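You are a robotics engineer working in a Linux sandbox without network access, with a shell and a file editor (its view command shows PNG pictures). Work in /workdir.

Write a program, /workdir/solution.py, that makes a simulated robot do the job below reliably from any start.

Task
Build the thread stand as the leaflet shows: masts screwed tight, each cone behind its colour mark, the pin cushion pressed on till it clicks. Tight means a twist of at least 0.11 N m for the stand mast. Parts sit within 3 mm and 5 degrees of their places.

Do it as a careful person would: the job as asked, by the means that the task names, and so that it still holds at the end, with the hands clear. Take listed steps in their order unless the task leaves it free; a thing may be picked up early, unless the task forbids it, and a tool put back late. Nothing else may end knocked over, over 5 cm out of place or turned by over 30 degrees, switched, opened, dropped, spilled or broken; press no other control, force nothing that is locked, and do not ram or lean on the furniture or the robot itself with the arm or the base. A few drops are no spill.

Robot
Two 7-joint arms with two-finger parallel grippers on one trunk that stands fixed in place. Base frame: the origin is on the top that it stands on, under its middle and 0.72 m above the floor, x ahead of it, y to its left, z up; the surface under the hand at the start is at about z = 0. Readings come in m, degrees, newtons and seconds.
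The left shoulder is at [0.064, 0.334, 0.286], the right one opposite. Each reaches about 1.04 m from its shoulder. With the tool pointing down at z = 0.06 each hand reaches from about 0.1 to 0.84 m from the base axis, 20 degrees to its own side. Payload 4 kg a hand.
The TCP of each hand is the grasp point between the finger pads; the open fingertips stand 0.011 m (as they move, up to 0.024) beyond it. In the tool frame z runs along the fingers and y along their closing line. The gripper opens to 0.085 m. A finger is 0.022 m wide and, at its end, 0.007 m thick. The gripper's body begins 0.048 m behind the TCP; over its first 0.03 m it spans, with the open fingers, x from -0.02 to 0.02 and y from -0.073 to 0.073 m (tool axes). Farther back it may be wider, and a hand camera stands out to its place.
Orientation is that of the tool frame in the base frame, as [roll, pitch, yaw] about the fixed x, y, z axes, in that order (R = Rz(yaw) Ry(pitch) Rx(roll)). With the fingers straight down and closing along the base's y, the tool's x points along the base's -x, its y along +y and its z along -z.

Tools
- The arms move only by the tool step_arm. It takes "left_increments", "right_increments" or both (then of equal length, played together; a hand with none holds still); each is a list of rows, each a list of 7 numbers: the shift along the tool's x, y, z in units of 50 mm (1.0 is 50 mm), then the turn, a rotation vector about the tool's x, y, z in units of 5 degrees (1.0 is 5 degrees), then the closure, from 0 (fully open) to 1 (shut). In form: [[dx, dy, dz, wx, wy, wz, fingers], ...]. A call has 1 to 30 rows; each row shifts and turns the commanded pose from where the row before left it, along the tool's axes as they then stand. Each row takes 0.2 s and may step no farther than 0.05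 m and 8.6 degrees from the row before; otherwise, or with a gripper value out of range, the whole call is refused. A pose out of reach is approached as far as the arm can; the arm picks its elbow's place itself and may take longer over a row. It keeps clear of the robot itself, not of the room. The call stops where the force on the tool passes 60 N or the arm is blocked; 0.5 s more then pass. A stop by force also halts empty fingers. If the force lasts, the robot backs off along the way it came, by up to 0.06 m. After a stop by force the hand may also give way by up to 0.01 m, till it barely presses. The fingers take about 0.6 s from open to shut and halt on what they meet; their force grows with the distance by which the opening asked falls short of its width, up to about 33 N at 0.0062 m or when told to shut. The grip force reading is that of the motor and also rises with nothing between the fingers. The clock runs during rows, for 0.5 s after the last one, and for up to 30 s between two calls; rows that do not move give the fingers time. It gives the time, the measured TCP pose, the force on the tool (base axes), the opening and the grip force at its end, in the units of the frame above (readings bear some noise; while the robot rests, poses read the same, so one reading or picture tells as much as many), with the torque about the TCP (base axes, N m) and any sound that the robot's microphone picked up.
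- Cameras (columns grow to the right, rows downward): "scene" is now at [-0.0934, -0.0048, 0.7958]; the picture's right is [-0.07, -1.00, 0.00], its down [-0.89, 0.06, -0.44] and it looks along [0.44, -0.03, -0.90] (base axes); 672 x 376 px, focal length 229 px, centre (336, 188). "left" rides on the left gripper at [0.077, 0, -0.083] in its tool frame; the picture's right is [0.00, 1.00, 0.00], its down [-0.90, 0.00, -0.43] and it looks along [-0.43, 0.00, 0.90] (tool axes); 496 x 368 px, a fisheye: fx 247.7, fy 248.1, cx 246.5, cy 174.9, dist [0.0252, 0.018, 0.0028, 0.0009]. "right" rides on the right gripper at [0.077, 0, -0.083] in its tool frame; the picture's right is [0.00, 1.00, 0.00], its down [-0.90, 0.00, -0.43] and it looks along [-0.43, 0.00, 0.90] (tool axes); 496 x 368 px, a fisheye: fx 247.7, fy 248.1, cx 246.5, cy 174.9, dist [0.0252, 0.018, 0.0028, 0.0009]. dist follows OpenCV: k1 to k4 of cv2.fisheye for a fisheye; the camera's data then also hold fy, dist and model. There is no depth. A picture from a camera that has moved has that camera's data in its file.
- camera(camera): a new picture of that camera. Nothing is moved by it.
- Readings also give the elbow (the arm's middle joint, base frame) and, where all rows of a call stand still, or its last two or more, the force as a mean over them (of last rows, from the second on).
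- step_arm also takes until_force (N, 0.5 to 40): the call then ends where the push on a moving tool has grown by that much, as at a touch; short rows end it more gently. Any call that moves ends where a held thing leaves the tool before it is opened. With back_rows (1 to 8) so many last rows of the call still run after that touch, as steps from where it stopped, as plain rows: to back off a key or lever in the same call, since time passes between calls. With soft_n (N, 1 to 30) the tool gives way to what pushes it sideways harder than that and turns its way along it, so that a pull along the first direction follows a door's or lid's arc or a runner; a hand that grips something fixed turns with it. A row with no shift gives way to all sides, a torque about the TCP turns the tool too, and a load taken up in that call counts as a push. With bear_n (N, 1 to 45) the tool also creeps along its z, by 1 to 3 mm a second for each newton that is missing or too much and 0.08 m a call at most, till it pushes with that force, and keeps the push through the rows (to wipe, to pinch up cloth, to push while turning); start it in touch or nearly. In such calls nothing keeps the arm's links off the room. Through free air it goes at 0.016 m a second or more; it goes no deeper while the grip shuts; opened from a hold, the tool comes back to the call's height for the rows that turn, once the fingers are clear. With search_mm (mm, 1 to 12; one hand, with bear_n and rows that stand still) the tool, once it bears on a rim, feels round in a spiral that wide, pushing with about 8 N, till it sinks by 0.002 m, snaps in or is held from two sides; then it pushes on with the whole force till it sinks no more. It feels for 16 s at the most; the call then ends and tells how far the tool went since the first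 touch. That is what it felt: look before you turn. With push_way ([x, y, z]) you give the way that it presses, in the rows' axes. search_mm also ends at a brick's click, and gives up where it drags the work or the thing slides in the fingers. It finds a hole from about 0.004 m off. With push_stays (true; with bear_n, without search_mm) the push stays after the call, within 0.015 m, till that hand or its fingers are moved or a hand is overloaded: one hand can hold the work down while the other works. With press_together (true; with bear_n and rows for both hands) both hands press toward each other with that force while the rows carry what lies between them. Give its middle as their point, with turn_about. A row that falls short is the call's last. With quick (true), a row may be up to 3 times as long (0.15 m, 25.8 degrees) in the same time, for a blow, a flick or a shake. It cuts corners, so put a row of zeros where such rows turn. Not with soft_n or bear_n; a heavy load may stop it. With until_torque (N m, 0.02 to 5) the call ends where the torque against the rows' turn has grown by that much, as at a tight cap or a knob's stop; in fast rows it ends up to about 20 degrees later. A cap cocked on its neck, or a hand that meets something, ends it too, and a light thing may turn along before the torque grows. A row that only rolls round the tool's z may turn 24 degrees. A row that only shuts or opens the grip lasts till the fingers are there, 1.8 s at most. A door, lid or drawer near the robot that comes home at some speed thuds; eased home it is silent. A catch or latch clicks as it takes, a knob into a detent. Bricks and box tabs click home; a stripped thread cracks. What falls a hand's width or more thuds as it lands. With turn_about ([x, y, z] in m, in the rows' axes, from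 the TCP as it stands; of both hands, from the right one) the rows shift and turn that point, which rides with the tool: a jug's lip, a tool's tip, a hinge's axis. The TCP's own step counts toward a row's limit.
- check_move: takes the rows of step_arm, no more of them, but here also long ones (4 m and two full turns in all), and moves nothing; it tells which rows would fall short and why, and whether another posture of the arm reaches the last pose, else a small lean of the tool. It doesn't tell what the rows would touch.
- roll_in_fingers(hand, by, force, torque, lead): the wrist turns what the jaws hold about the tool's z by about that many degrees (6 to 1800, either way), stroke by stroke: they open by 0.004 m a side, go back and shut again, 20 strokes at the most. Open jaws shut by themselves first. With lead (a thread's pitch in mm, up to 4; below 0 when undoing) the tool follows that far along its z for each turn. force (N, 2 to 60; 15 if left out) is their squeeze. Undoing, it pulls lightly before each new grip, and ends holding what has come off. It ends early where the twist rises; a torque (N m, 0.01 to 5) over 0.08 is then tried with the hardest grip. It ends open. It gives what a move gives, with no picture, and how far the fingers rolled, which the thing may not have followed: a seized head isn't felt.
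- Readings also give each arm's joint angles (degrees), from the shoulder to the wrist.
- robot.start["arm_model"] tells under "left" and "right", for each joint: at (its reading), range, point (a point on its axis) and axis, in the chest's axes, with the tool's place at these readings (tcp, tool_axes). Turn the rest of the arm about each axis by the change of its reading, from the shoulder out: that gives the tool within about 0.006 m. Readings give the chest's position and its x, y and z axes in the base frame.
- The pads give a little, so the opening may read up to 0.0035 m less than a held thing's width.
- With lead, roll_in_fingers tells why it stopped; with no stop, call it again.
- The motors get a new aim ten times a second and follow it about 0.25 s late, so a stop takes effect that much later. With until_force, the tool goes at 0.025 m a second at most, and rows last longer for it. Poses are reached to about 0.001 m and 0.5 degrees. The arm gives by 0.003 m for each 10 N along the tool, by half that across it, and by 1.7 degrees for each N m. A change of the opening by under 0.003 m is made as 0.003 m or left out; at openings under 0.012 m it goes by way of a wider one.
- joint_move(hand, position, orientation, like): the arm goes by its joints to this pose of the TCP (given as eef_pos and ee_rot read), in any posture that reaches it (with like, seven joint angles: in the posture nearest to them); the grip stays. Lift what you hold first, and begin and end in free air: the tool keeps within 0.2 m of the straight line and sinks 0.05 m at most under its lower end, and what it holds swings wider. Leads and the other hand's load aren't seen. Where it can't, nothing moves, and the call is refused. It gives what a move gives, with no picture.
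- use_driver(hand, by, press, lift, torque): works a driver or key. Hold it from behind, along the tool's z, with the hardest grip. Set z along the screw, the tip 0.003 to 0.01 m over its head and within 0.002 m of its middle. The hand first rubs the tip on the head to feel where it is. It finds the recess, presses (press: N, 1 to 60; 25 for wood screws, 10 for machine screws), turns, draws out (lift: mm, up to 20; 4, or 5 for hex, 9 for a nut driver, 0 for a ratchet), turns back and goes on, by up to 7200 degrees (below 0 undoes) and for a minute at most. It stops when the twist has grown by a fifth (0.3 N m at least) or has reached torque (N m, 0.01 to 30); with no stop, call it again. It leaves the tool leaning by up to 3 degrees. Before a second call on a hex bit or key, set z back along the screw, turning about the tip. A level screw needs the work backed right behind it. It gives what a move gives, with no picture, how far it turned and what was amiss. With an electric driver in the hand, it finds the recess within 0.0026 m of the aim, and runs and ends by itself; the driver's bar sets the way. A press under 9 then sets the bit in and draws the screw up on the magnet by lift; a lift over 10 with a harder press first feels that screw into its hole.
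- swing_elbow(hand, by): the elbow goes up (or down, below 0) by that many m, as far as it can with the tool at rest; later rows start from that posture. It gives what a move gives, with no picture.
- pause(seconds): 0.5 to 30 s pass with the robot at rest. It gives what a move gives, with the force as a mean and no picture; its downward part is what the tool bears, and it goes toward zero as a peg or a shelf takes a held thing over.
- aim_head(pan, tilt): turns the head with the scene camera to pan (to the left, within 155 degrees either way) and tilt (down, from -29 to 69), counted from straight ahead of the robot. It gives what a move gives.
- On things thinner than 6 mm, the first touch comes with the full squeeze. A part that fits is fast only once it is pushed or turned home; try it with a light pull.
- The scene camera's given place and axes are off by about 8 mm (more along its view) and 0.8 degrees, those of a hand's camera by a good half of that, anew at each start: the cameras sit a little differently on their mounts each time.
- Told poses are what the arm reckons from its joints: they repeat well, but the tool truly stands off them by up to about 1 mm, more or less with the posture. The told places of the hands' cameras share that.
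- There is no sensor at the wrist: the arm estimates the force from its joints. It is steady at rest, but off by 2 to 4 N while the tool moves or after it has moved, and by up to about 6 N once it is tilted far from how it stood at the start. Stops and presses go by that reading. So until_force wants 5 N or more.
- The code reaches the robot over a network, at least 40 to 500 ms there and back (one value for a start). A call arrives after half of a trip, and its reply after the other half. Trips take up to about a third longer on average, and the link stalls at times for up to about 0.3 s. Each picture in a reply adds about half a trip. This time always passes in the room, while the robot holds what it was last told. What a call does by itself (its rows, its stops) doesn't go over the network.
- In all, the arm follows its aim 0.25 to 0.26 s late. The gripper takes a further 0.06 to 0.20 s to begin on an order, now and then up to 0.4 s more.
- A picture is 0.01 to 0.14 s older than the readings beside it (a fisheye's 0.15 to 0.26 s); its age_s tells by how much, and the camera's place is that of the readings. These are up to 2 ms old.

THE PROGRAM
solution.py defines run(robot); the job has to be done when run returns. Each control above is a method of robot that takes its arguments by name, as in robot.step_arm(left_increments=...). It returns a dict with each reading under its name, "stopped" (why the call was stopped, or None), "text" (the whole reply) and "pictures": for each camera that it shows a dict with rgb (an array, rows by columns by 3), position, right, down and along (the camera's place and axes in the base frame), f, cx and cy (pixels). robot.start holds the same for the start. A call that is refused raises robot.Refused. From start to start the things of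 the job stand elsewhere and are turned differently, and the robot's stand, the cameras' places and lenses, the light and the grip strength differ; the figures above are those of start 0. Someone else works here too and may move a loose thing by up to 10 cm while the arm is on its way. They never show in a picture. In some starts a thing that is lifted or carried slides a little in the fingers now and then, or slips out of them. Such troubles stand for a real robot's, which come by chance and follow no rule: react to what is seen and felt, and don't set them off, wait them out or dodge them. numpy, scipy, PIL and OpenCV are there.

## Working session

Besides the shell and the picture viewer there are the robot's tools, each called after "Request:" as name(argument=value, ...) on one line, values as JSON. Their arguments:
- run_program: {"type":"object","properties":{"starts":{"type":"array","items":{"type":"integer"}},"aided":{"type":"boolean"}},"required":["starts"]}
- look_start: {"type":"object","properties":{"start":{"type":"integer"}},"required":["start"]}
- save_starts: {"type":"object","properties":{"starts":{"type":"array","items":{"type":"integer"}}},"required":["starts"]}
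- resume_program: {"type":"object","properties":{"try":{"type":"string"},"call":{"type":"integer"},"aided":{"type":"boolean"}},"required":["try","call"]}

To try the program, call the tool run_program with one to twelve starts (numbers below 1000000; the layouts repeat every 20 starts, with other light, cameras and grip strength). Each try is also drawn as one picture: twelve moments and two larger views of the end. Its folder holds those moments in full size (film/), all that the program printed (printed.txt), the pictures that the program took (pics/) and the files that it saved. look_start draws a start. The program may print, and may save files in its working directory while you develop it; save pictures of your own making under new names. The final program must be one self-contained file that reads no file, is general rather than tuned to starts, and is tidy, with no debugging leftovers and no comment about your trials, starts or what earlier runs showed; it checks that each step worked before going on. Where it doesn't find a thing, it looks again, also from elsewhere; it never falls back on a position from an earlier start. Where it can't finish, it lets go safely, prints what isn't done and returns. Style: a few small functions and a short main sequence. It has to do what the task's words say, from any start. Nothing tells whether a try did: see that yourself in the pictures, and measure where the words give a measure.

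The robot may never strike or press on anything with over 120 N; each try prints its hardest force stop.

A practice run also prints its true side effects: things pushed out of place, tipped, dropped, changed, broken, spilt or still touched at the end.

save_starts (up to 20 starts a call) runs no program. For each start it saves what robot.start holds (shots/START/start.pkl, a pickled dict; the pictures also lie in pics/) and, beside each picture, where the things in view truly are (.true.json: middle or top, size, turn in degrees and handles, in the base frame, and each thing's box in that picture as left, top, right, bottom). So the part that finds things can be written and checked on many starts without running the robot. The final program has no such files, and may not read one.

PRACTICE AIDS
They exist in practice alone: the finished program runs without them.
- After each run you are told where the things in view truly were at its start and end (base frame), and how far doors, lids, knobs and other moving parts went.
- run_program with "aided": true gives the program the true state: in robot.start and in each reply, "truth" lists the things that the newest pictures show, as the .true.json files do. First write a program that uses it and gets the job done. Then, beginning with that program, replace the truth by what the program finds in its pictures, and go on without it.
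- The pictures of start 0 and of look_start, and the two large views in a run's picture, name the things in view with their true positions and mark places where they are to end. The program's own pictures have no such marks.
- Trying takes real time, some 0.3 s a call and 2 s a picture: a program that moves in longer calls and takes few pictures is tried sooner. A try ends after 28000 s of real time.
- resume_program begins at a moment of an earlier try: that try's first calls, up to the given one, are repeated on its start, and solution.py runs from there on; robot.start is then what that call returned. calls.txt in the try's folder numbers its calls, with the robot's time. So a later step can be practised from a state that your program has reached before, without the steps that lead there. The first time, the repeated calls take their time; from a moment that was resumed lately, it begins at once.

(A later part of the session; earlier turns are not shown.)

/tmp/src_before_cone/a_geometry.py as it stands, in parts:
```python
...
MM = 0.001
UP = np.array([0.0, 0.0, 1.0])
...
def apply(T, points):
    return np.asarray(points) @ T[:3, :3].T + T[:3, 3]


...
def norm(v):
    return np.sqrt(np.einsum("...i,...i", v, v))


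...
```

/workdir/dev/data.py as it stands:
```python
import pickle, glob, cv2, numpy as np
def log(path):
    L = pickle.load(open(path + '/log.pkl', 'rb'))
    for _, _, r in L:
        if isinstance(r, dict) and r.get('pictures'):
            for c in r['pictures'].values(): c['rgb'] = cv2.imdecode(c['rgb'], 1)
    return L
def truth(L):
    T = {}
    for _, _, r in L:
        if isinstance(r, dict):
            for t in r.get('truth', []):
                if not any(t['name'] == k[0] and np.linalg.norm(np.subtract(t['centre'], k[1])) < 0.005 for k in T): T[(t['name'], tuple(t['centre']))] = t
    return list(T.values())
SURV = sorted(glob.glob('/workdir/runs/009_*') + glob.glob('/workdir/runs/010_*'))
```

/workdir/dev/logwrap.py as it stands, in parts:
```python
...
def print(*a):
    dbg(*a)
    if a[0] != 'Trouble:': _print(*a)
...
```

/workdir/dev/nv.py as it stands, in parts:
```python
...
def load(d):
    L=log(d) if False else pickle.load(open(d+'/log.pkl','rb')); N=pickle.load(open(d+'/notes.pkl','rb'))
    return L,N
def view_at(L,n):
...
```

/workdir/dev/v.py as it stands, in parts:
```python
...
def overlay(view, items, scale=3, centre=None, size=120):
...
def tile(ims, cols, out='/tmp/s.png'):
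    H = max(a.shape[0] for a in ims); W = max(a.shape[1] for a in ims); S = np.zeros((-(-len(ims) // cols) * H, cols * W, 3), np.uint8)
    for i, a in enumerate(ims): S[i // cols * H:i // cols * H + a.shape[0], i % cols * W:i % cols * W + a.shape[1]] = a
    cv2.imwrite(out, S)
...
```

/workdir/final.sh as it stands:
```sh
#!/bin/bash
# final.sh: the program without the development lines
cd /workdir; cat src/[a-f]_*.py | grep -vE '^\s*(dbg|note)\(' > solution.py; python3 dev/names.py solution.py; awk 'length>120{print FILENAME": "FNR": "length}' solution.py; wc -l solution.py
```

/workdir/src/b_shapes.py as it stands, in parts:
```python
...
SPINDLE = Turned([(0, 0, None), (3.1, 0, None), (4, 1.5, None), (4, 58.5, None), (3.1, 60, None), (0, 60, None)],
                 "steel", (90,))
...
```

```bash
cd /workdir/dev && OMP_NUM_THREADS=1 python3 t41.py 028 && OMP_NUM_THREADS=1 python3 t42.py 'twist cone' | cut -c1-200; grep -h "Trouble" ../runs/028_start*/dev.txt | cut -c1-160
```

```text
spindle          left  11 world [ 0.27 -0.03] [0.57 0.36] tool [-0.  -0.2] [0.45 0.54] |e| 50/90/max [0.7  0.97 1.  ] seen-true [0.32 0.21] [0.64 0.7 ] tilt 0
cone holder      left  11 world [ 0.62 -0.44] [0.82 0.6 ] tool [ 0.49 -0.37] [0.94 0.6 ] |e| 50/90/max [0.9  1.99 2.09] seen-true [0.6  0.14] [0.57 0.41] tilt 0
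twist cone       right 12 world [-0.1  -0.11] [0.5  0.82] tool [0.36 0.15] [0.59 0.67] |e| 50/90/max [0.61 1.53 2.15] seen-true [-0.4  -0.15] [0.36 0.35] tilt 0
thimble          right 2 world [-0.22 -0.43] [0.51 0.18] tool [0.36 0.44] [0.31 0.33] |e| 50/90/max [0.72 0.76 0.77] seen-true [ 0.45 -0.25] [0.08 0.02] tilt 0
thread guide bar left  3 world [-0.09 -0.28] [0.63 0.39] tool [ 0.24 -0.01] [0.69 0.33] |e| 50/90/max [0.78 0.83 0.85] seen-true [-0.05  0.19] [0.37 0.29] tilt 0
028_start41 r blue  lean -20.4 part err [-0.23 -0.82] 0.4 base err [-0.23 -0.14] est tilt [-0.04 -0.07] true tilt 0 true off [0.72 0.22] moved [-0.5   0.06] [-0.31 -0.87] end [0.72 0.22]
028_start41 r red c lean  -9.6 part err [ 0.05 -1.24] 1.2 base err [ 0.34 -0.46] est tilt [ 0.07 -0.09] true tilt 0 true off [0.62 1.2 ] moved [ 0.1 -0.2] [-0.2 -0.6] end [0.01 0.4 ]
028_start41 r cream lean  -9.8 part err [-0.47 -1.2 ] 0.9 base err [-0.4 -0.6] est tilt [ 0.08 -0.19] true tilt 0 true off [0.91 0.37] moved [-0.22  0.05] [-1.45  0.09] end [-0.07  0.15]
028_start41 r green lean  -9.9 part err [-2.16 -0.27] 0.9 base err [-1.17 -0.45] est tilt [ 0.03 -0.16] true tilt 0 true off [ 0.58 -0.19] moved [-0.13  0.18] [ 0.22 -0.23] end [ 0.58 -0.19]
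028_start42 r blue  lean  -8.4 part err [ 4.07 -0.21] -1.0 base err [-0.3   0.72] est tilt [ 0.2  -0.42] true tilt 8 true off [-3.59  1.75] moved [-1.02 -0.11] [-1.17 -0.59] end [1.4  1.63]
028_start42 r red c lean  -9.5 part err [-0.81  0.51] 1.2 base err [-0.89  0.87] est tilt [-0.06 -0.07] true tilt 0 true off [-0.37  0.75] moved [-0.25  0.14] [-0.37  0.21] end [-0.37  0.75]
028_start42 r cream lean   0.6 part err [0.16 0.88] 1.5 base err [-0.67  1.05] est tilt [-0.14  0.06] true tilt 0 true off [-0.49  0.84] moved [ 0.01 -0.22] [-0.37 -1.04] end [-0.   -0.48]
028_start42 r green lean -20.8 part err [-0.55  0.61] 0.7 base err [0.03 0.74] est tilt [-0.09  0.18] true tilt 1 true off [0.08 0.53] moved [-0.05 -0.36] [ 0.13 -0.27] end [0.08 0.53]
028_start47 r blue  lean -10.2 part err [-0.37 -0.18] 0.3 base err [-0.62 -0.49] est tilt [0.3  0.02] true tilt 0 true off [-0.05 -0.49] moved [0.11 0.17] [-0.51  0.32] end [0.49 0.35]
028_start47 r red c lean   0.1 part err [-0.98  0.86] 0.2 base err [-0.86  0.01] est tilt [ 0.17 -0.03] true tilt 0 true off [-0.12 -0.22] moved [ 0.17 -0.71] [ 0.45 -1.02] end [-0.17 -1.22]
028_start47 r cream lean  -9.9 part err [-1.19  1.26] 0.4 base err [-0.5   1.14] est tilt [-0.09  0.32] true tilt 0 true off [0.61 0.54] moved [ 0.75 -0.13] [-0.27 -0.42] end [ 0.06 -0.3 ]
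028_start47 r green lean -10.2 part err [-2.01  0.8 ] 0.0 base err [-1.2   0.48] est tilt [ 0.2  -0.26] true tilt 1 true off [ 0.57 -0.14] moved [-0.2  -0.02] [0.91 0.01] end [ 1.56 -0.03]
[-0.37  0.08  0.56 -0.54  0.24  0.05 -0.06  0.36  0.15]
[1.51 0.82 0.64 0.44 0.63 0.14 0.19 0.59 0.67]
Trouble: the green cone has slipped out of the fingers
Trouble: the spindle does not go on its seat
Trouble: the green cone has slipped out of the fingers
Trouble: the guide bar has slipped out of the fingers
Trouble: the green cone has slipped out of the fingers
Trouble: the green cone has slipped out of the fingers
```

```bash
cd /workdir/runs && f=$(grep -l "does not go on" 028_*/dev.txt); echo $f; n=$(grep -n "does not go on" $f | head -1 | cut -d: -f1); sed -n "$((n-48)),$((n+3))p" $f | cut -c1-260 | grep -v "camera"
```

```text
028_start42/dev.txt
   check spindle 0.66 [ 0.4 -0.4  0.8] [-0.9 -1.  -0. ]
In place: spindle
==  spindle
   plan left -20 stop 0 2.7 1.3 0.0 [0.439 0.034 0.006] [0. 0. 0.] w 0.008 0.026000000000000002
   #243 step_arm left t=616.8 [0.3684, 0.0533, 0.1104] [-179.9, -0.1, -34.4] F[-2.4, 0.6, 0.0] T[-0.08, -0.21, -0.17] o=0.0265 g=0.0 j=[33, 30, -13, 109, 10, 42, -17] {'left_increments': 1}   (1.5s)
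   #244 step_arm left t=623.2 [0.4666, 0.3942, 0.114] [179.9, 20.2, 50.0] F[-1.7, -0.3, -0.2] T[-0.05, -0.27, 0.06] o=0.0265 g=0.1 j=[-14, 39, 6, 93, -15, 66, -23] {'left_increments': 29}   (6.5s)
   sharpen spindle 0.69 [-0.2 -1.3 -0. ] [0. 0. 0.]
   #246 step_arm left t=624.7 [0.4666, 0.3917, 0.1016] [179.9, 20.3, 49.9] F[-2.2, 1.3, 2.3] T[-0.07, -0.35, 0.16] o=0.0265 g=0.1 j=[-14, 40, 5, 94, -16, 65, -23] {'left_increments': 4}   (1.4s)
   #247 step_arm left t=626.9 [0.4665, 0.3925, 0.0675] [-179.8, 20.0, 50.1] F[-0.9, 0.7, 2.7] T[0.19, -0.13, 0.14] o=0.0265 g=0.1 j=[-14, 43, 5, 95, -16, 60, -22] {'left_increments': 8, 'until_force': 10}   (2.2s)
   #248 step_arm left t=628.1 [0.4666, 0.3925, 0.0677] [-179.8, 19.9, 50.1] F[-0.9, 0.7, 3.0] T[0.2, -0.15, 0.15] o=0.008 g=32.7 j=[-14, 43, 5, 95, -16, 60, -22] {'left_increments': 1}   (2.3s)
   #249 step_arm left t=630.0 [0.4665, 0.3924, 0.0974] [-179.8, 19.9, 50.1] F[-0.7, 1.6, -1.3] T[-0.19, -0.04, -0.06] o=0.0075 g=32.2 j=[-13, 40, 6, 94, -15, 64, -23] {'left_increments': 6}   (3.1s)
   #250 step_arm left t=636.6 [0.4393, 0.0441, 0.2326] [-177.9, 18.3, -97.7] F[-2.8, -0.2, 1.3] T[0.01, -0.28, -0.24] o=0.0075 g=32.9 j=[33, 35, -24, 78, 28, 83, 37] {'left_increments': 30}   (11.2s)
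   #251 step_arm left t=638.2 [0.4376, 0.0284, 0.1941] [-179.7, 19.8, -104.7] F[-2.4, 0.7, 0.8] T[-0.24, -0.23, -0.2] o=0.0075 g=33.0 j=[35, 39, -24, 79, 30, 80, 39] {'left_increments': 5}   (2.7s)
   #252 step_arm left t=642.5 [0.4376, 0.0277, 0.1107] [-179.8, 19.8, -104.8] F[-1.8, 1.1, 3.9] T[-0.23, -0.19, -0.12] o=0.0075 g=33.0 j=[36, 45, -22, 84, 33, 70, 34] {'left_increments': 11, 'until_force': 15}   (7.6s)
   base 0.71 [-0.2 -0.2  0.7]
   align spindle score 0.13 hold change [ 0.6 -0.1  0. ] [-0.   0.1  0. ] off [ 0.2  0.1 44.1] base z 0.7
   #254 step_arm left t=645.1 [0.4375, 0.0268, 0.0866] [-179.8, 20.0, -104.8] F[-1.8, 0.8, 3.7] T[0.02, -0.11, -0.03] o=0.0075 g=33.2 j=[37, 47, -22, 85, 34, 67, 33] {'left_increments': 5, 'until_force': 15}   (5.4s)
   base 0.68 [-0.2  0.2  0.5]
   align spindle score 0.28 hold change [-2.2  0.5 -3.6] [ 0.   1.9 -0. ] off [-1.  -3.3 16.6] base z 0.5
   #256 step_arm left t=646.5 [0.4379, 0.027, 0.0885] [-179.8, 21.4, -104.7] F[-2.9, -1.3, 1.7] T[-0.2, 0.0, -0.2] o=0.0075 g=33.0 j=[38, 48, -21, 84, 35, 69, 32] {'left_increments': 3}   (3.0s)
   #257 step_arm left t=648.7 [0.4381, 0.027, 0.0776] [-179.7, 21.6, -104.7] F[-2.7, -0.9, 4.1] T[-0.05, -0.27, -0.16] o=0.0075 g=32.7 j=[37, 49, -22, 85, 36, 68, 31] {'left_increments': 12, 'until_force': 6} stopped in row 8 (left hand): the force on the tool
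   insert spindle short 7.7 [ 0.2 -1.2] [-2.7 -0.9  4.1]
   #258 step_arm left t=650.1 [0.4377, 0.0274, 0.0897] [-179.7, 21.6, -104.7] F[-2.2, -1.3, 0.0] T[0.11, -0.29, -0.31] o=0.0075 g=33.1 j=[37, 48, -22, 84, 36, 70, 32] {'left_increments': 4}   (3.0s)
   #259 step_arm left t=651.6 [0.4379, 0.0298, 0.0898] [-179.8, 21.9, -104.7] F[-0.9, -2.0, 1.8] T[-0.2, -0.13, -0.27] o=0.0075 g=33.0 j=[37, 48, -22, 84, 36, 70, 32] {'left_increments': 1, 'until_force': 15}   (3.8s)
   base 0.68 [0.1 0.3 0.5]
   align spindle score 0.2 hold change [1.  0.1 0.1] [-0.   0.1 -0. ] off [ 1.1  4.3 23.8] base z 0.5
   #261 step_arm left t=653.2 [0.4376, 0.0287, 0.0843] [-179.9, 20.3, -104.7] F[-1.6, 2.7, 2.3] T[-0.31, -0.27, -0.09] o=0.0075 g=32.7 j=[36, 48, -23, 85, 35, 68, 32] {'left_increments': 3}   (3.5s)
   #262 step_arm left t=655.1 [0.4378, 0.0275, 0.0777] [-179.8, 20.2, -104.7] F[-2.0, 1.0, 3.0] T[-0.19, -0.28, -0.31] o=0.0075 g=32.5 j=[36, 48, -22, 86, 36, 67, 32] {'left_increments': 12, 'until_force': 6} stopped in row 7 (left hand): the force on the tool
   insert spindle short 11.4 [0.4 0.1] [-2.  1.  3.]
   #263 step_arm left t=672.2 [0.4383, 0.0252, 0.0748] [179.9, 20.4, -106.0] F[-4.8, 3.3, 7.6] T[-0.08, -0.06, -0.19] o=0.008 g=33.2 j=[37, 49, -22, 85, 36, 67, 33] {'left_increments': 2, 'bear_n': 8, 'search_mm': 3.0, 'push_way': [0.34529819899853453, 0.00327
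   #264 step_arm left t=673.5 [0.4381, 0.025, 0.0748] [179.8, 20.3, -104.9] F[-2.4, 0.8, 1.1] T[-0.22, -0.1, -0.25] o=0.0075 g=32.6 j=[37, 49, -22, 85, 35, 67, 32] {'left_increments': 7, 'until_force': 6} stopped in row 3 (left hand): the force on the tool cha
   groped spindle short 8.5 [ 0.7 -2.4] [-2.4  0.8  1.1]
   #265 step_arm left t=674.9 [0.4379, 0.0243, 0.0862] [179.8, 20.0, -104.9] F[-3.7, 1.3, -0.8] T[-0.17, -0.1, -0.22] o=0.0075 g=32.8 j=[36, 48, -22, 84, 34, 68, 33] {'left_increments': 4}   (3.6s)
   #266 step_arm left t=675.6 [0.4377, 0.0262, 0.0863] [-179.5, 19.9, -104.7] F[-4.4, -0.7, -0.2] T[-0.23, -0.5, -0.21] o=0.0075 g=32.9 j=[36, 47, -22, 86, 35, 67, 32] {'left_increments': 1, 'until_force': 15}   (1.7s)
   base 0.68 [0.1 0.2 0.3]
   align spindle score 0.41 hold change [-4.   1.2 -0.1] [ 0.1  0.8 -0. ] off [-1.8 -6.3 19.8] base z 0.3
   #268 step_arm left t=677.0 [0.4392, 0.0311, 0.0846] [-179.6, 20.6, -104.8] F[-3.9, -2.4, 2.6] T[0.06, -0.18, -0.13] o=0.0075 g=32.9 j=[36, 48, -22, 86, 35, 67, 32] {'left_increments': 3}   (3.3s)
   #269 step_arm left t=679.0 [0.4394, 0.0311, 0.0748] [-179.9, 20.6, -104.8] F[-2.9, -1.0, 4.2] T[-0.16, -0.19, -0.12] o=0.0075 g=32.3 j=[37, 49, -22, 86, 35, 66, 32] {'left_increments': 12, 'until_force': 6} stopped in row 7 (left hand): the force on the too
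   insert spindle short 8.3 [-0.1 -0.5] [-2.9 -1.   4.2]
   #270 step_arm left t=696.2 [0.4386, 0.0303, 0.0727] [-178.9, 21.2, -105.1] F[-7.5, 4.0, 10.2] T[0.36, 0.1, -0.22] o=0.008 g=32.5 j=[38, 48, -21, 87, 36, 66, 31] {'left_increments': 2, 'bear_n': 8, 'search_mm': 6.0, 'push_way': [0.35184164840470183, 0.001633
   #271 step_arm left t=697.5 [0.4379, 0.0295, 0.0728] [-178.7, 21.0, -105.0] F[-4.5, 2.3, 3.0] T[0.04, 0.11, -0.25] o=0.0075 g=32.6 j=[38, 48, -21, 87, 36, 65, 31] {'left_increments': 6, 'until_force': 6} stopped in row 4 (left hand): the force on the tool ch
   groped spindle short 6.3 [-1.6 -2.1] [-4.5  2.3  3. ]
   #272 step_arm left t=698.9 [0.4379, 0.0298, 0.0847] [-178.7, 20.7, -105.0] F[-5.4, 1.6, -3.2] T[0.08, 0.06, -0.41] o=0.0075 g=32.9 j=[37, 47, -21, 87, 36, 66, 32] {'left_increments': 4}   (3.4s)
Trouble: the spindle does not go on its seat
   #273 step_arm left t=703.7 [0.2581, -0.0807, 0.0799] [179.8, 19.6, -0.2] F[-1.9, 0.9, 0.1] T[-0.1, -0.2, -0.08] o=0.0075 g=33.0 j=[47, 44, -11, 92, -10, 57, -49] {'left_increments': 19}   (8.9s)
   #274 step_arm left t=706.2 [0.2574, -0.0814, 0.0666] [179.8, 19.6, -0.2] F[-2.1, -0.2, 2.7] T[0.01, -0.49, 0.05] o=0.0075 g=32.6 j=[47, 45, -11, 92, -10, 55, -49] {'left_increments': 17, 'until_force': 6} stopped in row 9 (left hand): the force on the tool 
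   #275 step_arm left t=707.5 [0.2575, -0.0815, 0.0666] [179.8, 19.5, -0.2] F[-2.2, 0.5, 3.2] T[-0.04, -0.51, 0.06] o=0.0075 g=33.2 j=[47, 45, -11, 92, -10, 55, -49] {'left_increments': 10, 'until_force': 8} stopped in row 4 (left hand): the force on the tool 
```

```bash
cd /workdir/dev && cat > t54.py <<'E'
from v import *
from nv import load, view_at
L,N=load('/workdir/runs/028_start42'); ims=[]
for n in N:
    if n['what']=='align' and 250<n['i']<272:
        v=view_at(L,n); t=[t for t in v.truth if t['name']=='spindle' and norm(np.array(t['centre'])-apply(n['T'],0.03*UP))<0.03]
        print(n['i'],apply(n['T'],0.03*UP)/MM,[(np.array(x['centre'])/MM,x['tilt']) for x in t], apply(n['base'],n['seat'][:3,3])/MM)
        c=apply(n['T'],0.02*UP); ims.append((overlay(v,[],4,c,110),overlay(v,[(SPINDLE,n['T'])],4,c,110)))
tile([a for a,b in ims]+[b for a,b in ims],len(ims))
E
OMP_NUM_THREADS=1 python3 t54.py
```

```text
253 [439.39  34.19  80.88] [(array([439.,  33.,  69.]), 0)] [439.2   33.98   6.78]
255 [438.27  31.68  53.17] [(array([438.,  33.,  45.]), 2)] [439.    34.12   6.59]
260 [439.88  37.77  60.28] [(array([439.,  35.,  48.]), 1)] [439.08  34.43   6.52]
267 [437.33  28.91  56.33] [(array([439.,  33.,  48.]), 3)] [439.17  34.73   6.53]
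```

View /tmp/s.png

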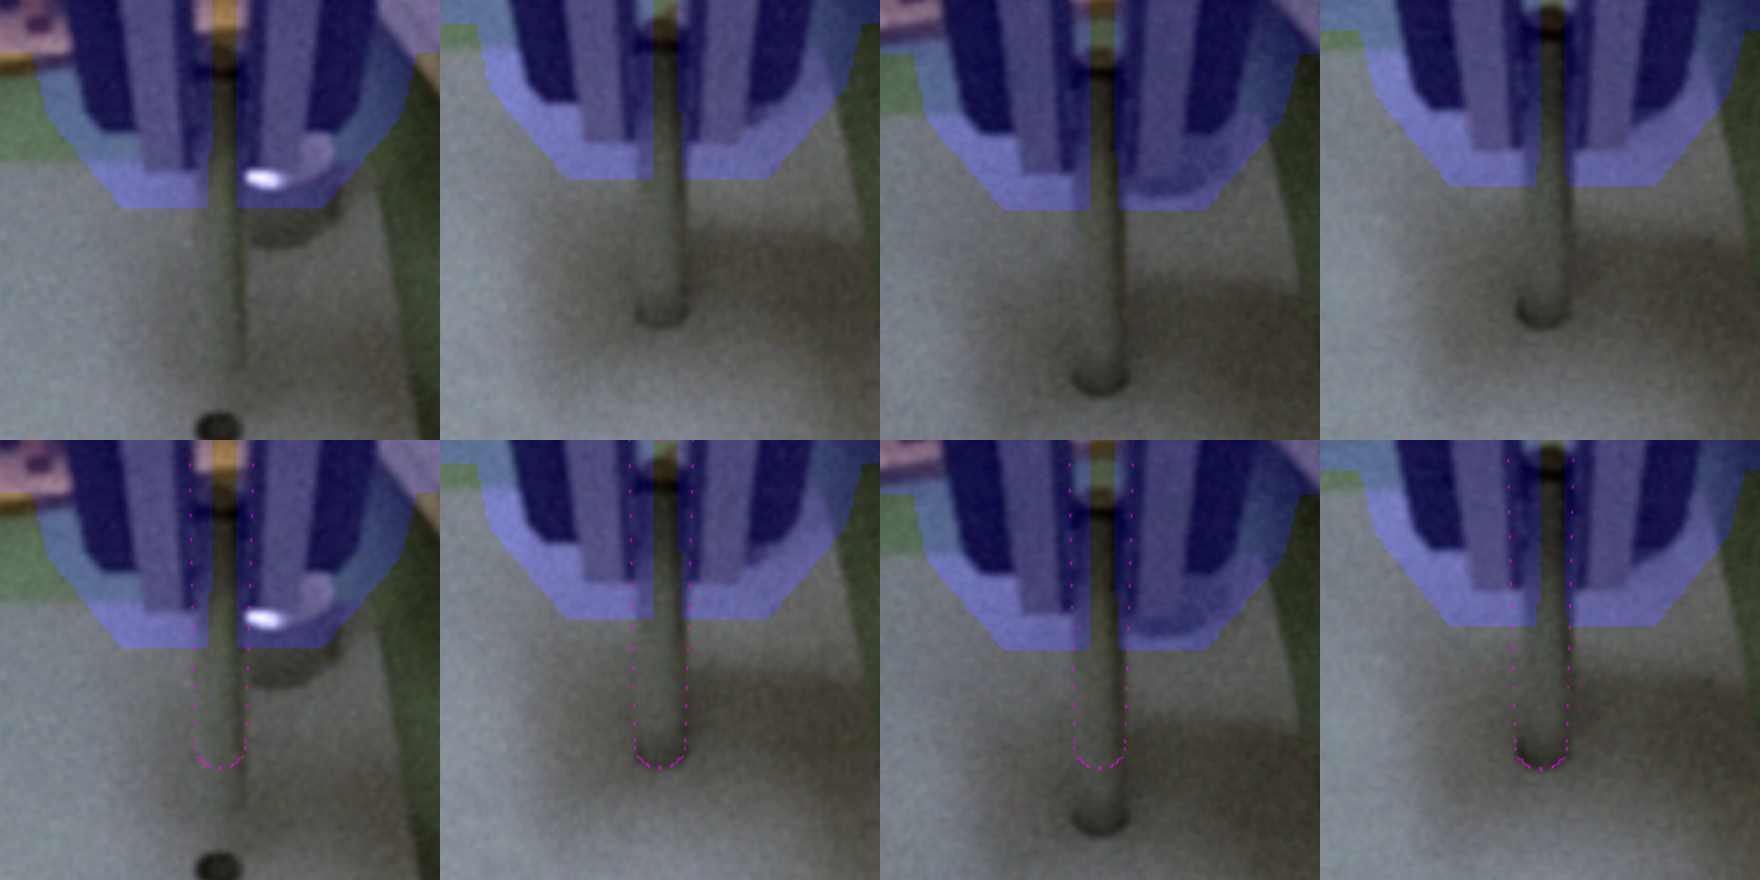

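```bash
cd /workdir/runs && grep -h "search_mm" */dev.txt | sed -E "s/.*'search_mm': ([0-9.]+).*\]\} /\1 /" | cut -c1-330 | head -30; echo; grep -h -B1 "groped" */dev.txt | grep groped | head -30; f=028_start42/dev.txt; n=$(grep -n "does not go on" $f | head -1 | cut -d: -f1); sed -n "$n,\$p" $f | grep -v "^   #" | grep -vE "still|base" | head -30
```

```text
3.0 stopped in row 2 (left hand): it sank and bears again, or is held from two sides; the commanded pose is now the measured one ['the left tool went since the first touch: [0.0006, 0.0012, -0.0003]'] (13.3s)
3.0  ['the left tool went since the first touch: [-0.0019, -0.0022, -0.0024]'] (65.0s)
6.0 stopped in row 2 (left hand): it sank and bears again, or is held from two sides; the commanded pose is now the measured one ['the left tool went since the first touch: [-0.0032, 0.0011, -0.0119]'] (16.0s)
3.0  ['the right tool went since the first touch: [0.0011, 0.0017, -0.0042]'] (22.4s)
6.0 stopped in row 2 (right hand): it sank and bears again, or is held from two sides; the commanded pose is now the measured one ['the right tool went since the first touch: [0.0011, 0.0018, -0.0172]'] (9.2s)
3.0  ['the left tool went since the first touch: [0.0039, 0.0004, -0.0015]'] (38.8s)
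3.0 stopped in row 2 (right hand): it sank and bears again, or is held from two sides; the commanded pose is now the measured one ['the right tool went since the first touch: [0.0025, 0.0029, -0.024]'] (33.1s)
3.0 stopped in row 2 (left hand): it sank and bears again, or is held from two sides; the commanded pose is now the measured one ['the left tool went since the first touch: [-0.0017, 0.0004, -0.0007]', 'stops so far: 4, the hardest at 87 N'] (31.2s)
3.0 stopped in row 2 (left hand): it sank and bears again, or is held from two sides; the commanded pose is now the measured one ['the left tool went since the first touch: [-0.0009, 0.0035, -0.014]'] (9.2s)
3.0  ['the left tool went since the first touch: [0.0008, -0.0023, -0.0003]'] (32.1s)
6.0  ['the left tool went since the first touch: [-0.0053, 0.0016, -0.0001]'] (32.6s)
3.0 stopped in row 2 (right hand): it sank and bears again, or is held from two sides; the commanded pose is now the measured one ['the right tool went since the first touch: [-0.0052, 0.003, -0.0082]'] (49.5s)
3.0 stopped in row 2 (left hand): it sank and bears again, or is held from two sides; the commanded pose is now the measured one ['the left tool went since the first touch: [-0.001, 0.0008, -0.0135]'] (6.6s)
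3.0 stopped in row 2 (right hand): it sank and bears again, or is held from two sides; the commanded pose is now the measured one ['the right tool went since the first touch: [-0.0032, -0.0021, -0.0406]'] (42.0s)
3.0  ['the left tool went since the first touch: [-0.0007, -0.0026, 0.0]'] (47.5s)
3.0  ['the right tool went since the first touch: [0.0027, 0.0001, -0.0001]'] (71.6s)
3.0 stopped in row 2 (left hand): it sank and bears again, or is held from two sides; the commanded pose is now the measured one ['the left tool went since the first touch: [-0.0021, 0.0031, -0.014]'] (10.5s)
3.0  ['the left tool went since the first touch: [0.0005, -0.0024, -0.0027]'] (43.7s)
6.0  ['the left tool went since the first touch: [-0.0011, -0.0008, -0.0019]'] (43.7s)
3.0 stopped in row 2 (right hand): it sank and bears again, or is held from two sides; the commanded pose is now the measured one ['the right tool went since the first touch: [-0.0012, -0.0002, -0.0392]'] (39.6s)
3.0 stopped in row 2 (right hand): it sank and bears again, or is held from two sides; the commanded pose is now the measured one ['the right tool went since the first touch: [0.0008, -0.0003, -0.0061]'] (20.8s)

   groped spindle short -0.6 [0.7 0.8] [ 0.7  0.  -0.6]
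   groped red cone short 24.5 [-2.8 -1.6] [ 0.5 -1.8  0.7]
   groped red cone short 11.7 [-3.5  1.3] [-2.9 -0.2  2.2]
   groped spindle short 14.3 [1.1 0.4] [1.  0.8 2.4]
   groped spindle short -4.1 [1.8 1.4] [ 1.5 -1.8  5.1]
   groped cone holder short 6.1 [4.1 0.6] [-0.8 -1.6 -4.2]
   groped blue cone short 6.1 [2.9 4. ] [-1.2  0.2  1.9]
   groped guide bar short 0.7 [-0.8  0.8] [ 0.9 -2.  -1.7]
   groped spindle short -0.2 [-1.   2.6] [1.7 1.4 1.5]
   groped cone holder short 45.3 [ 0.5 -2.5] [-1.2 -0.7  2.7]
   groped cone holder short 45.8 [-5.6  1.4] [ 0.1 -1.1  4. ]
   groped pin cushion short 4.3 [-4.7  2.6] [-3.6  3.5  2.3]
   groped spindle short -1.1 [-0.1  1.1] [2.3 0.2 0.3]
   groped blue cone short 2.0 [-3.7 -1.1] [-1.2  0.3  1.4]
   groped cone holder short 44.8 [ 0.1 -3.3] [ 0.3 -1.3  1.7]
   groped cone holder short 46.3 [3.8 0.7] [0.1 1.8 3.9]
   groped spindle short 0.1 [-1.5  3.4] [0.6 1.3 0.9]
   groped spindle short 8.5 [ 0.7 -2.4] [-2.4  0.8  1.1]
   groped spindle short 6.3 [-1.6 -2.1] [-4.5  2.3  3. ]
   groped blue cone short 2.4 [-0.5  1.4] [ 0.8 -0.4  1.1]
   groped pin cushion short 0.6 [ 1.  -0.2] [-0.7 -0.6  3.6]
Trouble: the spindle does not go on its seat
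   put spindle short 6.7 [-2.2  0.5  3.2]
found spindle 0.36 [ 0.2233 -0.0712  0.0057] [-27. -85.   0.]
==  spindle
   inspect spindle 0.32 [227.5 -70.5   4.1] [ 4.2  0.7 -1.6] [28.6 85.3  0. ]
   plan left 50 stop 51 26.8 4.7 0.0 [ 0.423 -0.093  0.   ] [0. 0. 0.] w 0.008 0.026000000000000002
   put spindle short 3.0 [-0.7  1.   2.4]
   plan right -20 stop 0 2.4 0.8 0.0 [0.439 0.034 0.006] [0. 0. 0.] w 0.008 0.026000000000000002
   sharpen spindle 0.7 [-1.6 -0.1  0.1] [0. 0. 0.]
   insert spindle short -0.5 [0.1 0. ] [-0.3  0.4  1.3]
   check spindle 0.64 [ 0.3 -0.1 -0.2] [-0.2 -0.1 -0. ]
In place: spindle
==  cone holder
   plan left -20 stop 0 2.2 0.8 0.0 [0.229 0.089 0.02 ] [0. 0. 0.] w 0.021 0.03900000000000001
   sharpen cone holder 0.7 [ 0. -1.  0.] [0. 0. 0.]
   insert cone holder short -0.0 [ 0.2 -0.4] [-2.7  0.9  4.2]
   check cone holder 0.49 [ 1.5 -1.1  0.6] [ 0.1 -0.3 -0. ]
In place: cone holder
==  cone holder
   plan left -10 stop 0 1.2 0.9 0.0 [0.3   0.071 0.02 ] [0. 0. 0.] w 0.021 0.03900000000000001
   sharpen cone holder 0.72 [-0.2 -0.8  0.2] [ 0. -0.  0.]
   insert cone holder short 0.0 [ 1. -0.] [-0.1  0.7  1. ]
   check cone holder 0.55 [1.9 0.  0.7] [-0.1 -0.4 -0. ]
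In place: cone holder
==  cone holder
   plan left 0 stop 0 0.9 0.4 0.0 [0.37  0.052 0.02 ] [0. 0. 0.] w 0.021 0.03900000000000001
   sharpen cone holder 0.71 [-0.1 -0.6  0.3] [ 0. -0.  0.]
   insert cone holder short 46.0 [ 1.4 -0.3] [-1.8  0.7  2.9]
   insert cone holder short 0.6 [-1.   0.1] [-0.8  0.7  2.6]
   check cone holder 0.52 [-0.1  0.   1. ] [0.1 0.  0. ]
```

```bash
cd /workdir && ./final.sh && md5sum solution.py && rm -rf /tmp/src_run029 && cp -r src /tmp/src_run029 && grep -nE "dbg|note\(|truth|pickle|open\(" solution.py
```

```text
unused ['run']
never read ['run']
1664 solution.py
0a2606718c08ebe39411c6189e3e6998  solution.py
```

Request:
run_program(starts=[100,103,104,109,111])

```text
start 100: the program ran to its end; ended at 1467 s after 634 calls; force stops 0; side effects: none; picture: runs/029_start100/film.png
truly, at the start (base frame, m): thread stand base middle [0.275, -0.197, 0.018], turned -177.0 degrees; spindle middle [0.22, 0.245, 0.038], turned 90.0 degrees; cone holder middle [0.198, 0.189, 0.024], turned 165.0 degrees; twist cone middle [0.355, -0.49, 0.041], turned 90.0 degrees; spindle middle [0.29, 0.245, 0.038], turned 90.0 degrees; cone holder middle [0.292, 0.144, 0.024], turned -9.0 degrees; twist cone middle [0.425, -0.41, 0.041], turned 162.0 degrees; spindle middle [0.36, 0.245, 0.038], turned 90.0 degrees; cone holder middle [0.363, 0.172, 0.024], turned 90.0 degrees; twist cone middle [0.435, -0.49, 0.041], turned 90.0 degrees; spindle middle [0.43, 0.245, 0.038], turned 90.0 degrees; cone holder middle [0.466, 0.186, 0.024], turned -131.0 degrees; twist cone middle [0.355, -0.415, 0.041], turned 90.0 degrees; thread guide bar middle [0.325, 0.087, 0.019], turned 0.0 degrees; thimble middle [0.225, -0.487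, 0.02], turned 14.0 degrees; stand mast middle [0.435, -0.345, 0.077], turned 90.0 degrees
truly, at the end (base frame, m): thread stand base middle [0.275, -0.197, 0.018], turned -177.0 degrees; cone holder middle [0.24, -0.199, 0.036], turned -172.0 degrees; twist cone middle [0.384, -0.192, 0.058], turned -147.0 degrees; cone holder middle [0.167, -0.203, 0.036], turned 23.0 degrees; twist cone middle [0.311, -0.195, 0.058], turned -145.0 degrees; cone holder middle [0.311, -0.195, 0.036], turned -39.0 degrees; twist cone middle [0.239, -0.199, 0.058], turned 103.0 degrees; cone holder middle [0.384, -0.192, 0.036], turned -148.0 degrees; twist cone middle [0.167, -0.203, 0.058], turned 133.0 degrees; thread guide bar middle [0.279, -0.258, 0.148], turned -177.0 degrees; thimble middle [0.201, -0.144, 0.032], turned 146.0 degrees; stand mast middle [0.159, -0.263, 0.089], turned -137.0 degrees; stand mast middle [0.398, -0.251, 0.089], turned 103.0 degrees; pin cushion middle [0.344, -0.135, 0.035], turned 164.0 degrees; cone board middle [0.326, -0.419, 0.01], turned -90.0 degrees; pressing cloth middle [0.294, 0.451, 0.024], its own corners [[0.284, 0.43, 0.017], [0.22, 0.555, 0.011], [0.257, 0.538, 0.03], [0.432, 0.348, 0.001]], 28% lying open
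In place: mast
In place: mast
In place: spindle
In place: spindle
In place: spindle
In place: spindle
In place: cone holder
In place: cone holder
Trouble: the cone holder is not where it was seen
In place: cone holder
In place: cone holder
In place: thimble
In place: pin cushion
In place: blue cone
In place: red cone
In place: cream cone
In place: green cone
In place: guide bar
The thread stand is built.

start 103: the program ran to its end; ended at 1267 s after 529 calls; force stops 0; side effects: none; picture: runs/029_start103/film.png
truly, at the start (base frame, m): thread stand base middle [0.258, -0.092, 0.018], turned -162.0 degrees; spindle middle [0.22, 0.295, 0.038], turned 90.0 degrees; cone holder middle [0.212, 0.222, 0.024], turned 90.0 degrees; twist cone middle [0.348, -0.428, 0.041], turned 90.0 degrees; spindle middle [0.29, 0.295, 0.038], turned 90.0 degrees; cone holder middle [0.287, 0.222, 0.024], turned 90.0 degrees; twist cone middle [0.428, -0.353, 0.041], turned 90.0 degrees; spindle middle [0.36, 0.295, 0.038], turned 90.0 degrees; cone holder middle [0.433, 0.191, 0.024], turned -152.0 degrees; twist cone middle [0.428, -0.428, 0.041], turned 90.0 degrees; spindle middle [0.43, 0.295, 0.038], turned 90.0 degrees; cone holder middle [0.485, 0.331, 0.021], turned -26.0 degrees; twist cone middle [0.348, -0.353, 0.041], turned 90.0 degrees; thread guide bar middle [0.325, 0.137, 0.019], turned 0.0 degrees; thimble middle [0.261, -0.417, 0.02], turned -164.0 degrees; stand mast middle [0.428, -0.283, 0.077], turned 90.0 degrees
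truly, at the end (base frame, m): thread stand base middle [0.258, -0.092, 0.018], turned -162.0 degrees; cone holder middle [0.223, -0.103, 0.036], turned 158.0 degrees; twist cone middle [0.361, -0.059, 0.058], turned -132.0 degrees; cone holder middle [0.292, -0.08, 0.036], turned -23.0 degrees; twist cone middle [0.291, -0.08, 0.058], turned 178.0 degrees; cone holder middle [0.361, -0.058, 0.036], turned -153.0 degrees; twist cone middle [0.223, -0.103, 0.058], turned 108.0 degrees; cone holder middle [0.155, -0.125, 0.036], turned 140.0 degrees; twist cone middle [0.156, -0.126, 0.058], turned 138.0 degrees; thread guide bar middle [0.278, -0.148, 0.148], turned 18.0 degrees; thimble middle [0.172, -0.06, 0.032], turned -55.0 degrees; stand mast middle [0.163, -0.187, 0.089], turned 148.0 degrees; stand mast middle [0.391, -0.111, 0.089], turned 118.0 degrees; pin cushion middle [0.308, -0.014, 0.035], turned -125.0 degrees; pressing cloth middle [0.294, 0.501, 0.024], its own corners [[0.284, 0.48, 0.017], [0.22, 0.605, 0.011], [0.257, 0.588, 0.03], [0.432, 0.398, 0.001]], 28% lying open; cone board middle [0.319, -0.357, 0.01], turned -90.0 degrees
In place: mast
In place: mast
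In place: spindle
In place: spindle
In place: spindle
In place: spindle
In place: cone holder
In place: cone holder
In place: cone holder
In place: cone holder
In place: thimble
In place: pin cushion
In place: blue cone
In place: red cone
In place: cream cone
In place: green cone
In place: guide bar
The thread stand is built.

start 104: the program ran to its end; ended at 1435 s after 555 calls; force stops 0; side effects: none; picture: runs/029_start104/film.png
truly, at the start (base frame, m): thread stand base middle [0.188, -0.035, 0.018], turned -83.0 degrees; spindle middle [0.17, 0.345, 0.038], turned 90.0 degrees; cone holder middle [0.19, 0.281, 0.024], turned -171.0 degrees; twist cone middle [0.305, -0.39, 0.041], turned 90.0 degrees; spindle middle [0.24, 0.345, 0.038], turned 90.0 degrees; cone holder middle [0.438, 0.351, 0.021], turned 86.0 degrees; twist cone middle [0.385, -0.315, 0.041], turned 90.0 degrees; spindle middle [0.31, 0.345, 0.038], turned 90.0 degrees; cone holder middle [0.283, 0.277, 0.024], turned 3.0 degrees; twist cone middle [0.385, -0.39, 0.041], turned 90.0 degrees; spindle middle [0.38, 0.345, 0.038], turned 90.0 degrees; cone holder middle [0.41, 0.255, 0.024], turned 32.0 degrees; twist cone middle [0.305, -0.315, 0.041], turned 90.0 degrees; thread guide bar middle [0.275, 0.187, 0.019], turned 0.0 degrees; thimble middle [0.17, -0.363, 0.02], turned 125.0 degrees; stand mast middle [0.385, -0.245, 0.077], turned 90.0 degrees
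truly, at the end (base frame, m): thread stand base middle [0.185, -0.036, 0.018], turned -84.0 degrees; cone holder middle [0.181, 0.0, 0.036], turned -85.0 degrees; twist cone middle [0.173, 0.072, 0.058], turned -74.0 degrees; cone holder middle [0.196, -0.143, 0.036], turned 62.0 degrees; twist cone middle [0.181, 0.0, 0.058], turned -114.0 degrees; cone holder middle [0.188, -0.072, 0.036], turned -30.0 degrees; twist cone middle [0.188, -0.071, 0.058], turned 176.0 degrees; cone holder middle [0.172, 0.072, 0.036], turned -140.0 degrees; twist cone middle [0.196, -0.144, 0.058], turned -144.0 degrees; thread guide bar middle [0.244, -0.029, 0.148], turned -84.0 degrees; thimble middle [0.135, -0.114, 0.032], turned 111.0 degrees; stand mast middle [0.257, -0.148, 0.089], turned 87.0 degrees; stand mast middle [0.232, 0.09, 0.089], turned 66.0 degrees; pin cushion middle [0.119, 0.03, 0.035], turned 39.0 degrees; beige shorts middle [0.266, -0.624, 0.038], its own corners (two of the hem, then the upper outer ends) [[0.276, -0.578, 0.005], [0.146, -0.587, 0.005], [0.148, -0.692, 0.01], [0.296, -0.717, 0.006]], the middle of its top edge [0.19, -0.644, 0.005], 18% lying open; pressing cloth middle [0.244, 0.551, 0.024], its own corners [[0.234, 0.53, 0.017], [0.17, 0.655, 0.011], [0.207, 0.638, 0.03], [0.382, 0.448, 0.001]], 28% lying open
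In place: mast
In place: mast
In place: spindle
In place: spindle
In place: spindle
In place: spindle
In place: cone holder
In place: cone holder
In place: cone holder
In place: cone holder
In place: thimble
In place: pin cushion
In place: blue cone
In place: red cone
In place: cream cone
In place: green cone
In place: guide bar
The thread stand is built.

start 109: the program ran to its end; ended at 1203 s after 525 calls; force stops 0; side effects: none; picture: runs/029_start109/film.png
truly, at the start (base frame, m): thread stand base middle [0.332, 0.012, 0.018], turned -172.0 degrees; spindle middle [0.27, 0.345, 0.038], turned 90.0 degrees; cone holder middle [0.229, 0.241, 0.024], turned -109.0 degrees; twist cone middle [0.405, -0.39, 0.041], turned 90.0 degrees; spindle middle [0.34, 0.345, 0.038], turned 90.0 degrees; cone holder middle [0.337, 0.272, 0.024], turned 90.0 degrees; twist cone middle [0.485, -0.315, 0.041], turned 90.0 degrees; spindle middle [0.41, 0.345, 0.038], turned 90.0 degrees; cone holder middle [0.409, 0.284, 0.024], turned -168.0 degrees; twist cone middle [0.485, -0.39, 0.041], turned 90.0 degrees; spindle middle [0.48, 0.345, 0.038], turned 90.0 degrees; cone holder middle [0.531, 0.266, 0.023], turned 159.0 degrees; twist cone middle [0.405, -0.315, 0.041], turned 90.0 degrees; thread guide bar middle [0.375, 0.187, 0.019], turned 0.0 degrees; thimble middle [0.239, -0.374, 0.02], turned -31.0 degrees; stand mast middle [0.485, -0.245, 0.077], turned 90.0 degrees
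truly, at the end (base frame, m): thread stand base middle [0.332, 0.012, 0.018], turned -172.0 degrees; cone holder middle [0.296, 0.008, 0.036], turned -21.0 degrees; twist cone middle [0.438, 0.027, 0.058], turned -123.0 degrees; cone holder middle [0.439, 0.027, 0.036], turned 168.0 degrees; twist cone middle [0.369, 0.018, 0.058], turned 168.0 degrees; cone holder middle [0.368, 0.018, 0.036], turned 125.0 degrees; twist cone middle [0.296, 0.007, 0.058], turned 98.0 degrees; cone holder middle [0.226, -0.002, 0.036], turned 57.0 degrees; twist cone middle [0.227, -0.001, 0.058], turned 128.0 degrees; thread guide bar middle [0.34, -0.046, 0.148], turned 8.0 degrees; thimble middle [0.253, 0.061, 0.032], turned 67.0 degrees; stand mast middle [0.459, -0.031, 0.089], turned 118.0 degrees; stand mast middle [0.221, -0.063, 0.089], turned 139.0 degrees; pin cushion middle [0.395, 0.08, 0.035], turned 167.0 degrees; pressing cloth middle [0.344, 0.551, 0.024], its own corners [[0.334, 0.53, 0.017], [0.27, 0.655, 0.011], [0.307, 0.638, 0.03], [0.482, 0.448, 0.001]], 28% lying open; beige shorts middle [0.366, -0.624, 0.038], its own corners (two of the hem, then the upper outer ends) [[0.376, -0.578, 0.005], [0.246, -0.587, 0.005], [0.248, -0.692, 0.01], [0.396, -0.717, 0.006]], the middle of its top edge [0.29, -0.644, 0.005], 18% lying open
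In place: mast
In place: mast
In place: spindle
In place: spindle
In place: spindle
In place: spindle
In place: cone holder
In place: cone holder
In place: cone holder
In place: cone holder
In place: thimble
In place: pin cushion
In place: blue cone
In place: red cone
In place: cream cone
In place: green cone
In place: guide bar
The thread stand is built.

start 111: the program ran to its end; ended at 1246 s after 546 calls; force stops 0; side effects: none; picture: runs/029_start111/film.png
truly, at the start (base frame, m): thread stand base middle [0.335, -0.017, 0.018], turned -86.0 degrees; spindle middle [0.22, 0.345, 0.038], turned 90.0 degrees; cone holder middle [0.177, 0.26, 0.024], turned -116.0 degrees; twist cone middle [0.355, -0.39, 0.041], turned 90.0 degrees; spindle middle [0.29, 0.345, 0.038], turned 90.0 degrees; cone holder middle [0.286, 0.247, 0.024], turned -86.0 degrees; twist cone middle [0.423, -0.316, 0.041], turned -61.0 degrees; spindle middle [0.36, 0.345, 0.038], turned 90.0 degrees; cone holder middle [0.377, 0.261, 0.024], turned 171.0 degrees; twist cone middle [0.435, -0.39, 0.041], turned 90.0 degrees; spindle middle [0.43, 0.345, 0.038], turned 90.0 degrees; cone holder middle [0.484, 0.376, 0.022], turned 15.0 degrees; twist cone middle [0.355, -0.315, 0.041], turned 90.0 degrees; thread guide bar middle [0.325, 0.187, 0.019], turned 0.0 degrees; thimble middle [0.224, -0.224, 0.02], turned 107.0 degrees; stand mast middle [0.435, -0.245, 0.077], turned 90.0 degrees
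truly, at the end (base frame, m): thread stand base middle [0.336, -0.017, 0.018], turned -86.0 degrees; cone holder middle [0.338, -0.053, 0.036], turned -42.0 degrees; twist cone middle [0.328, 0.091, 0.058], turned -66.0 degrees; cone holder middle [0.328, 0.091, 0.036], turned 148.0 degrees; twist cone middle [0.333, 0.02, 0.058], turned 82.0 degrees; cone holder middle [0.333, 0.019, 0.036], turned 134.0 degrees; twist cone middle [0.338, -0.053, 0.058], turned 175.0 degrees; cone holder middle [0.344, -0.124, 0.036], turned 18.0 degrees; twist cone middle [0.344, -0.125, 0.058], turned -145.0 degrees; thread guide bar middle [0.397, -0.013, 0.148], turned 94.0 degrees; thimble middle [0.283, -0.092, 0.032], turned 160.0 degrees; stand mast middle [0.387, 0.107, 0.089], turned 124.0 degrees; stand mast middle [0.404, -0.132, 0.089], turned 105.0 degrees; pin cushion middle [0.273, 0.051, 0.035], turned -116.0 degrees; pressing cloth middle [0.294, 0.551, 0.024], its own corners [[0.284, 0.53, 0.017], [0.22, 0.655, 0.011], [0.257, 0.638, 0.03], [0.432, 0.448, 0.001]], 28% lying open; beige shorts middle [0.316, -0.624, 0.038], its own corners (two of the hem, then the upper outer ends) [[0.326, -0.578, 0.005], [0.196, -0.587, 0.005], [0.198, -0.692, 0.01], [0.346, -0.717, 0.006]], the middle of its top edge [0.24, -0.644, 0.005], 18% lying open
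In place: mast
In place: mast
In place: spindle
In place: spindle
In place: spindle
In place: spindle
In place: cone holder
In place: cone holder
In place: cone holder
In place: cone holder
In place: thimble
In place: pin cushion
In place: blue cone
In place: red cone
In place: cream cone
In place: green cone
In place: guide bar
The thread stand is built.
```

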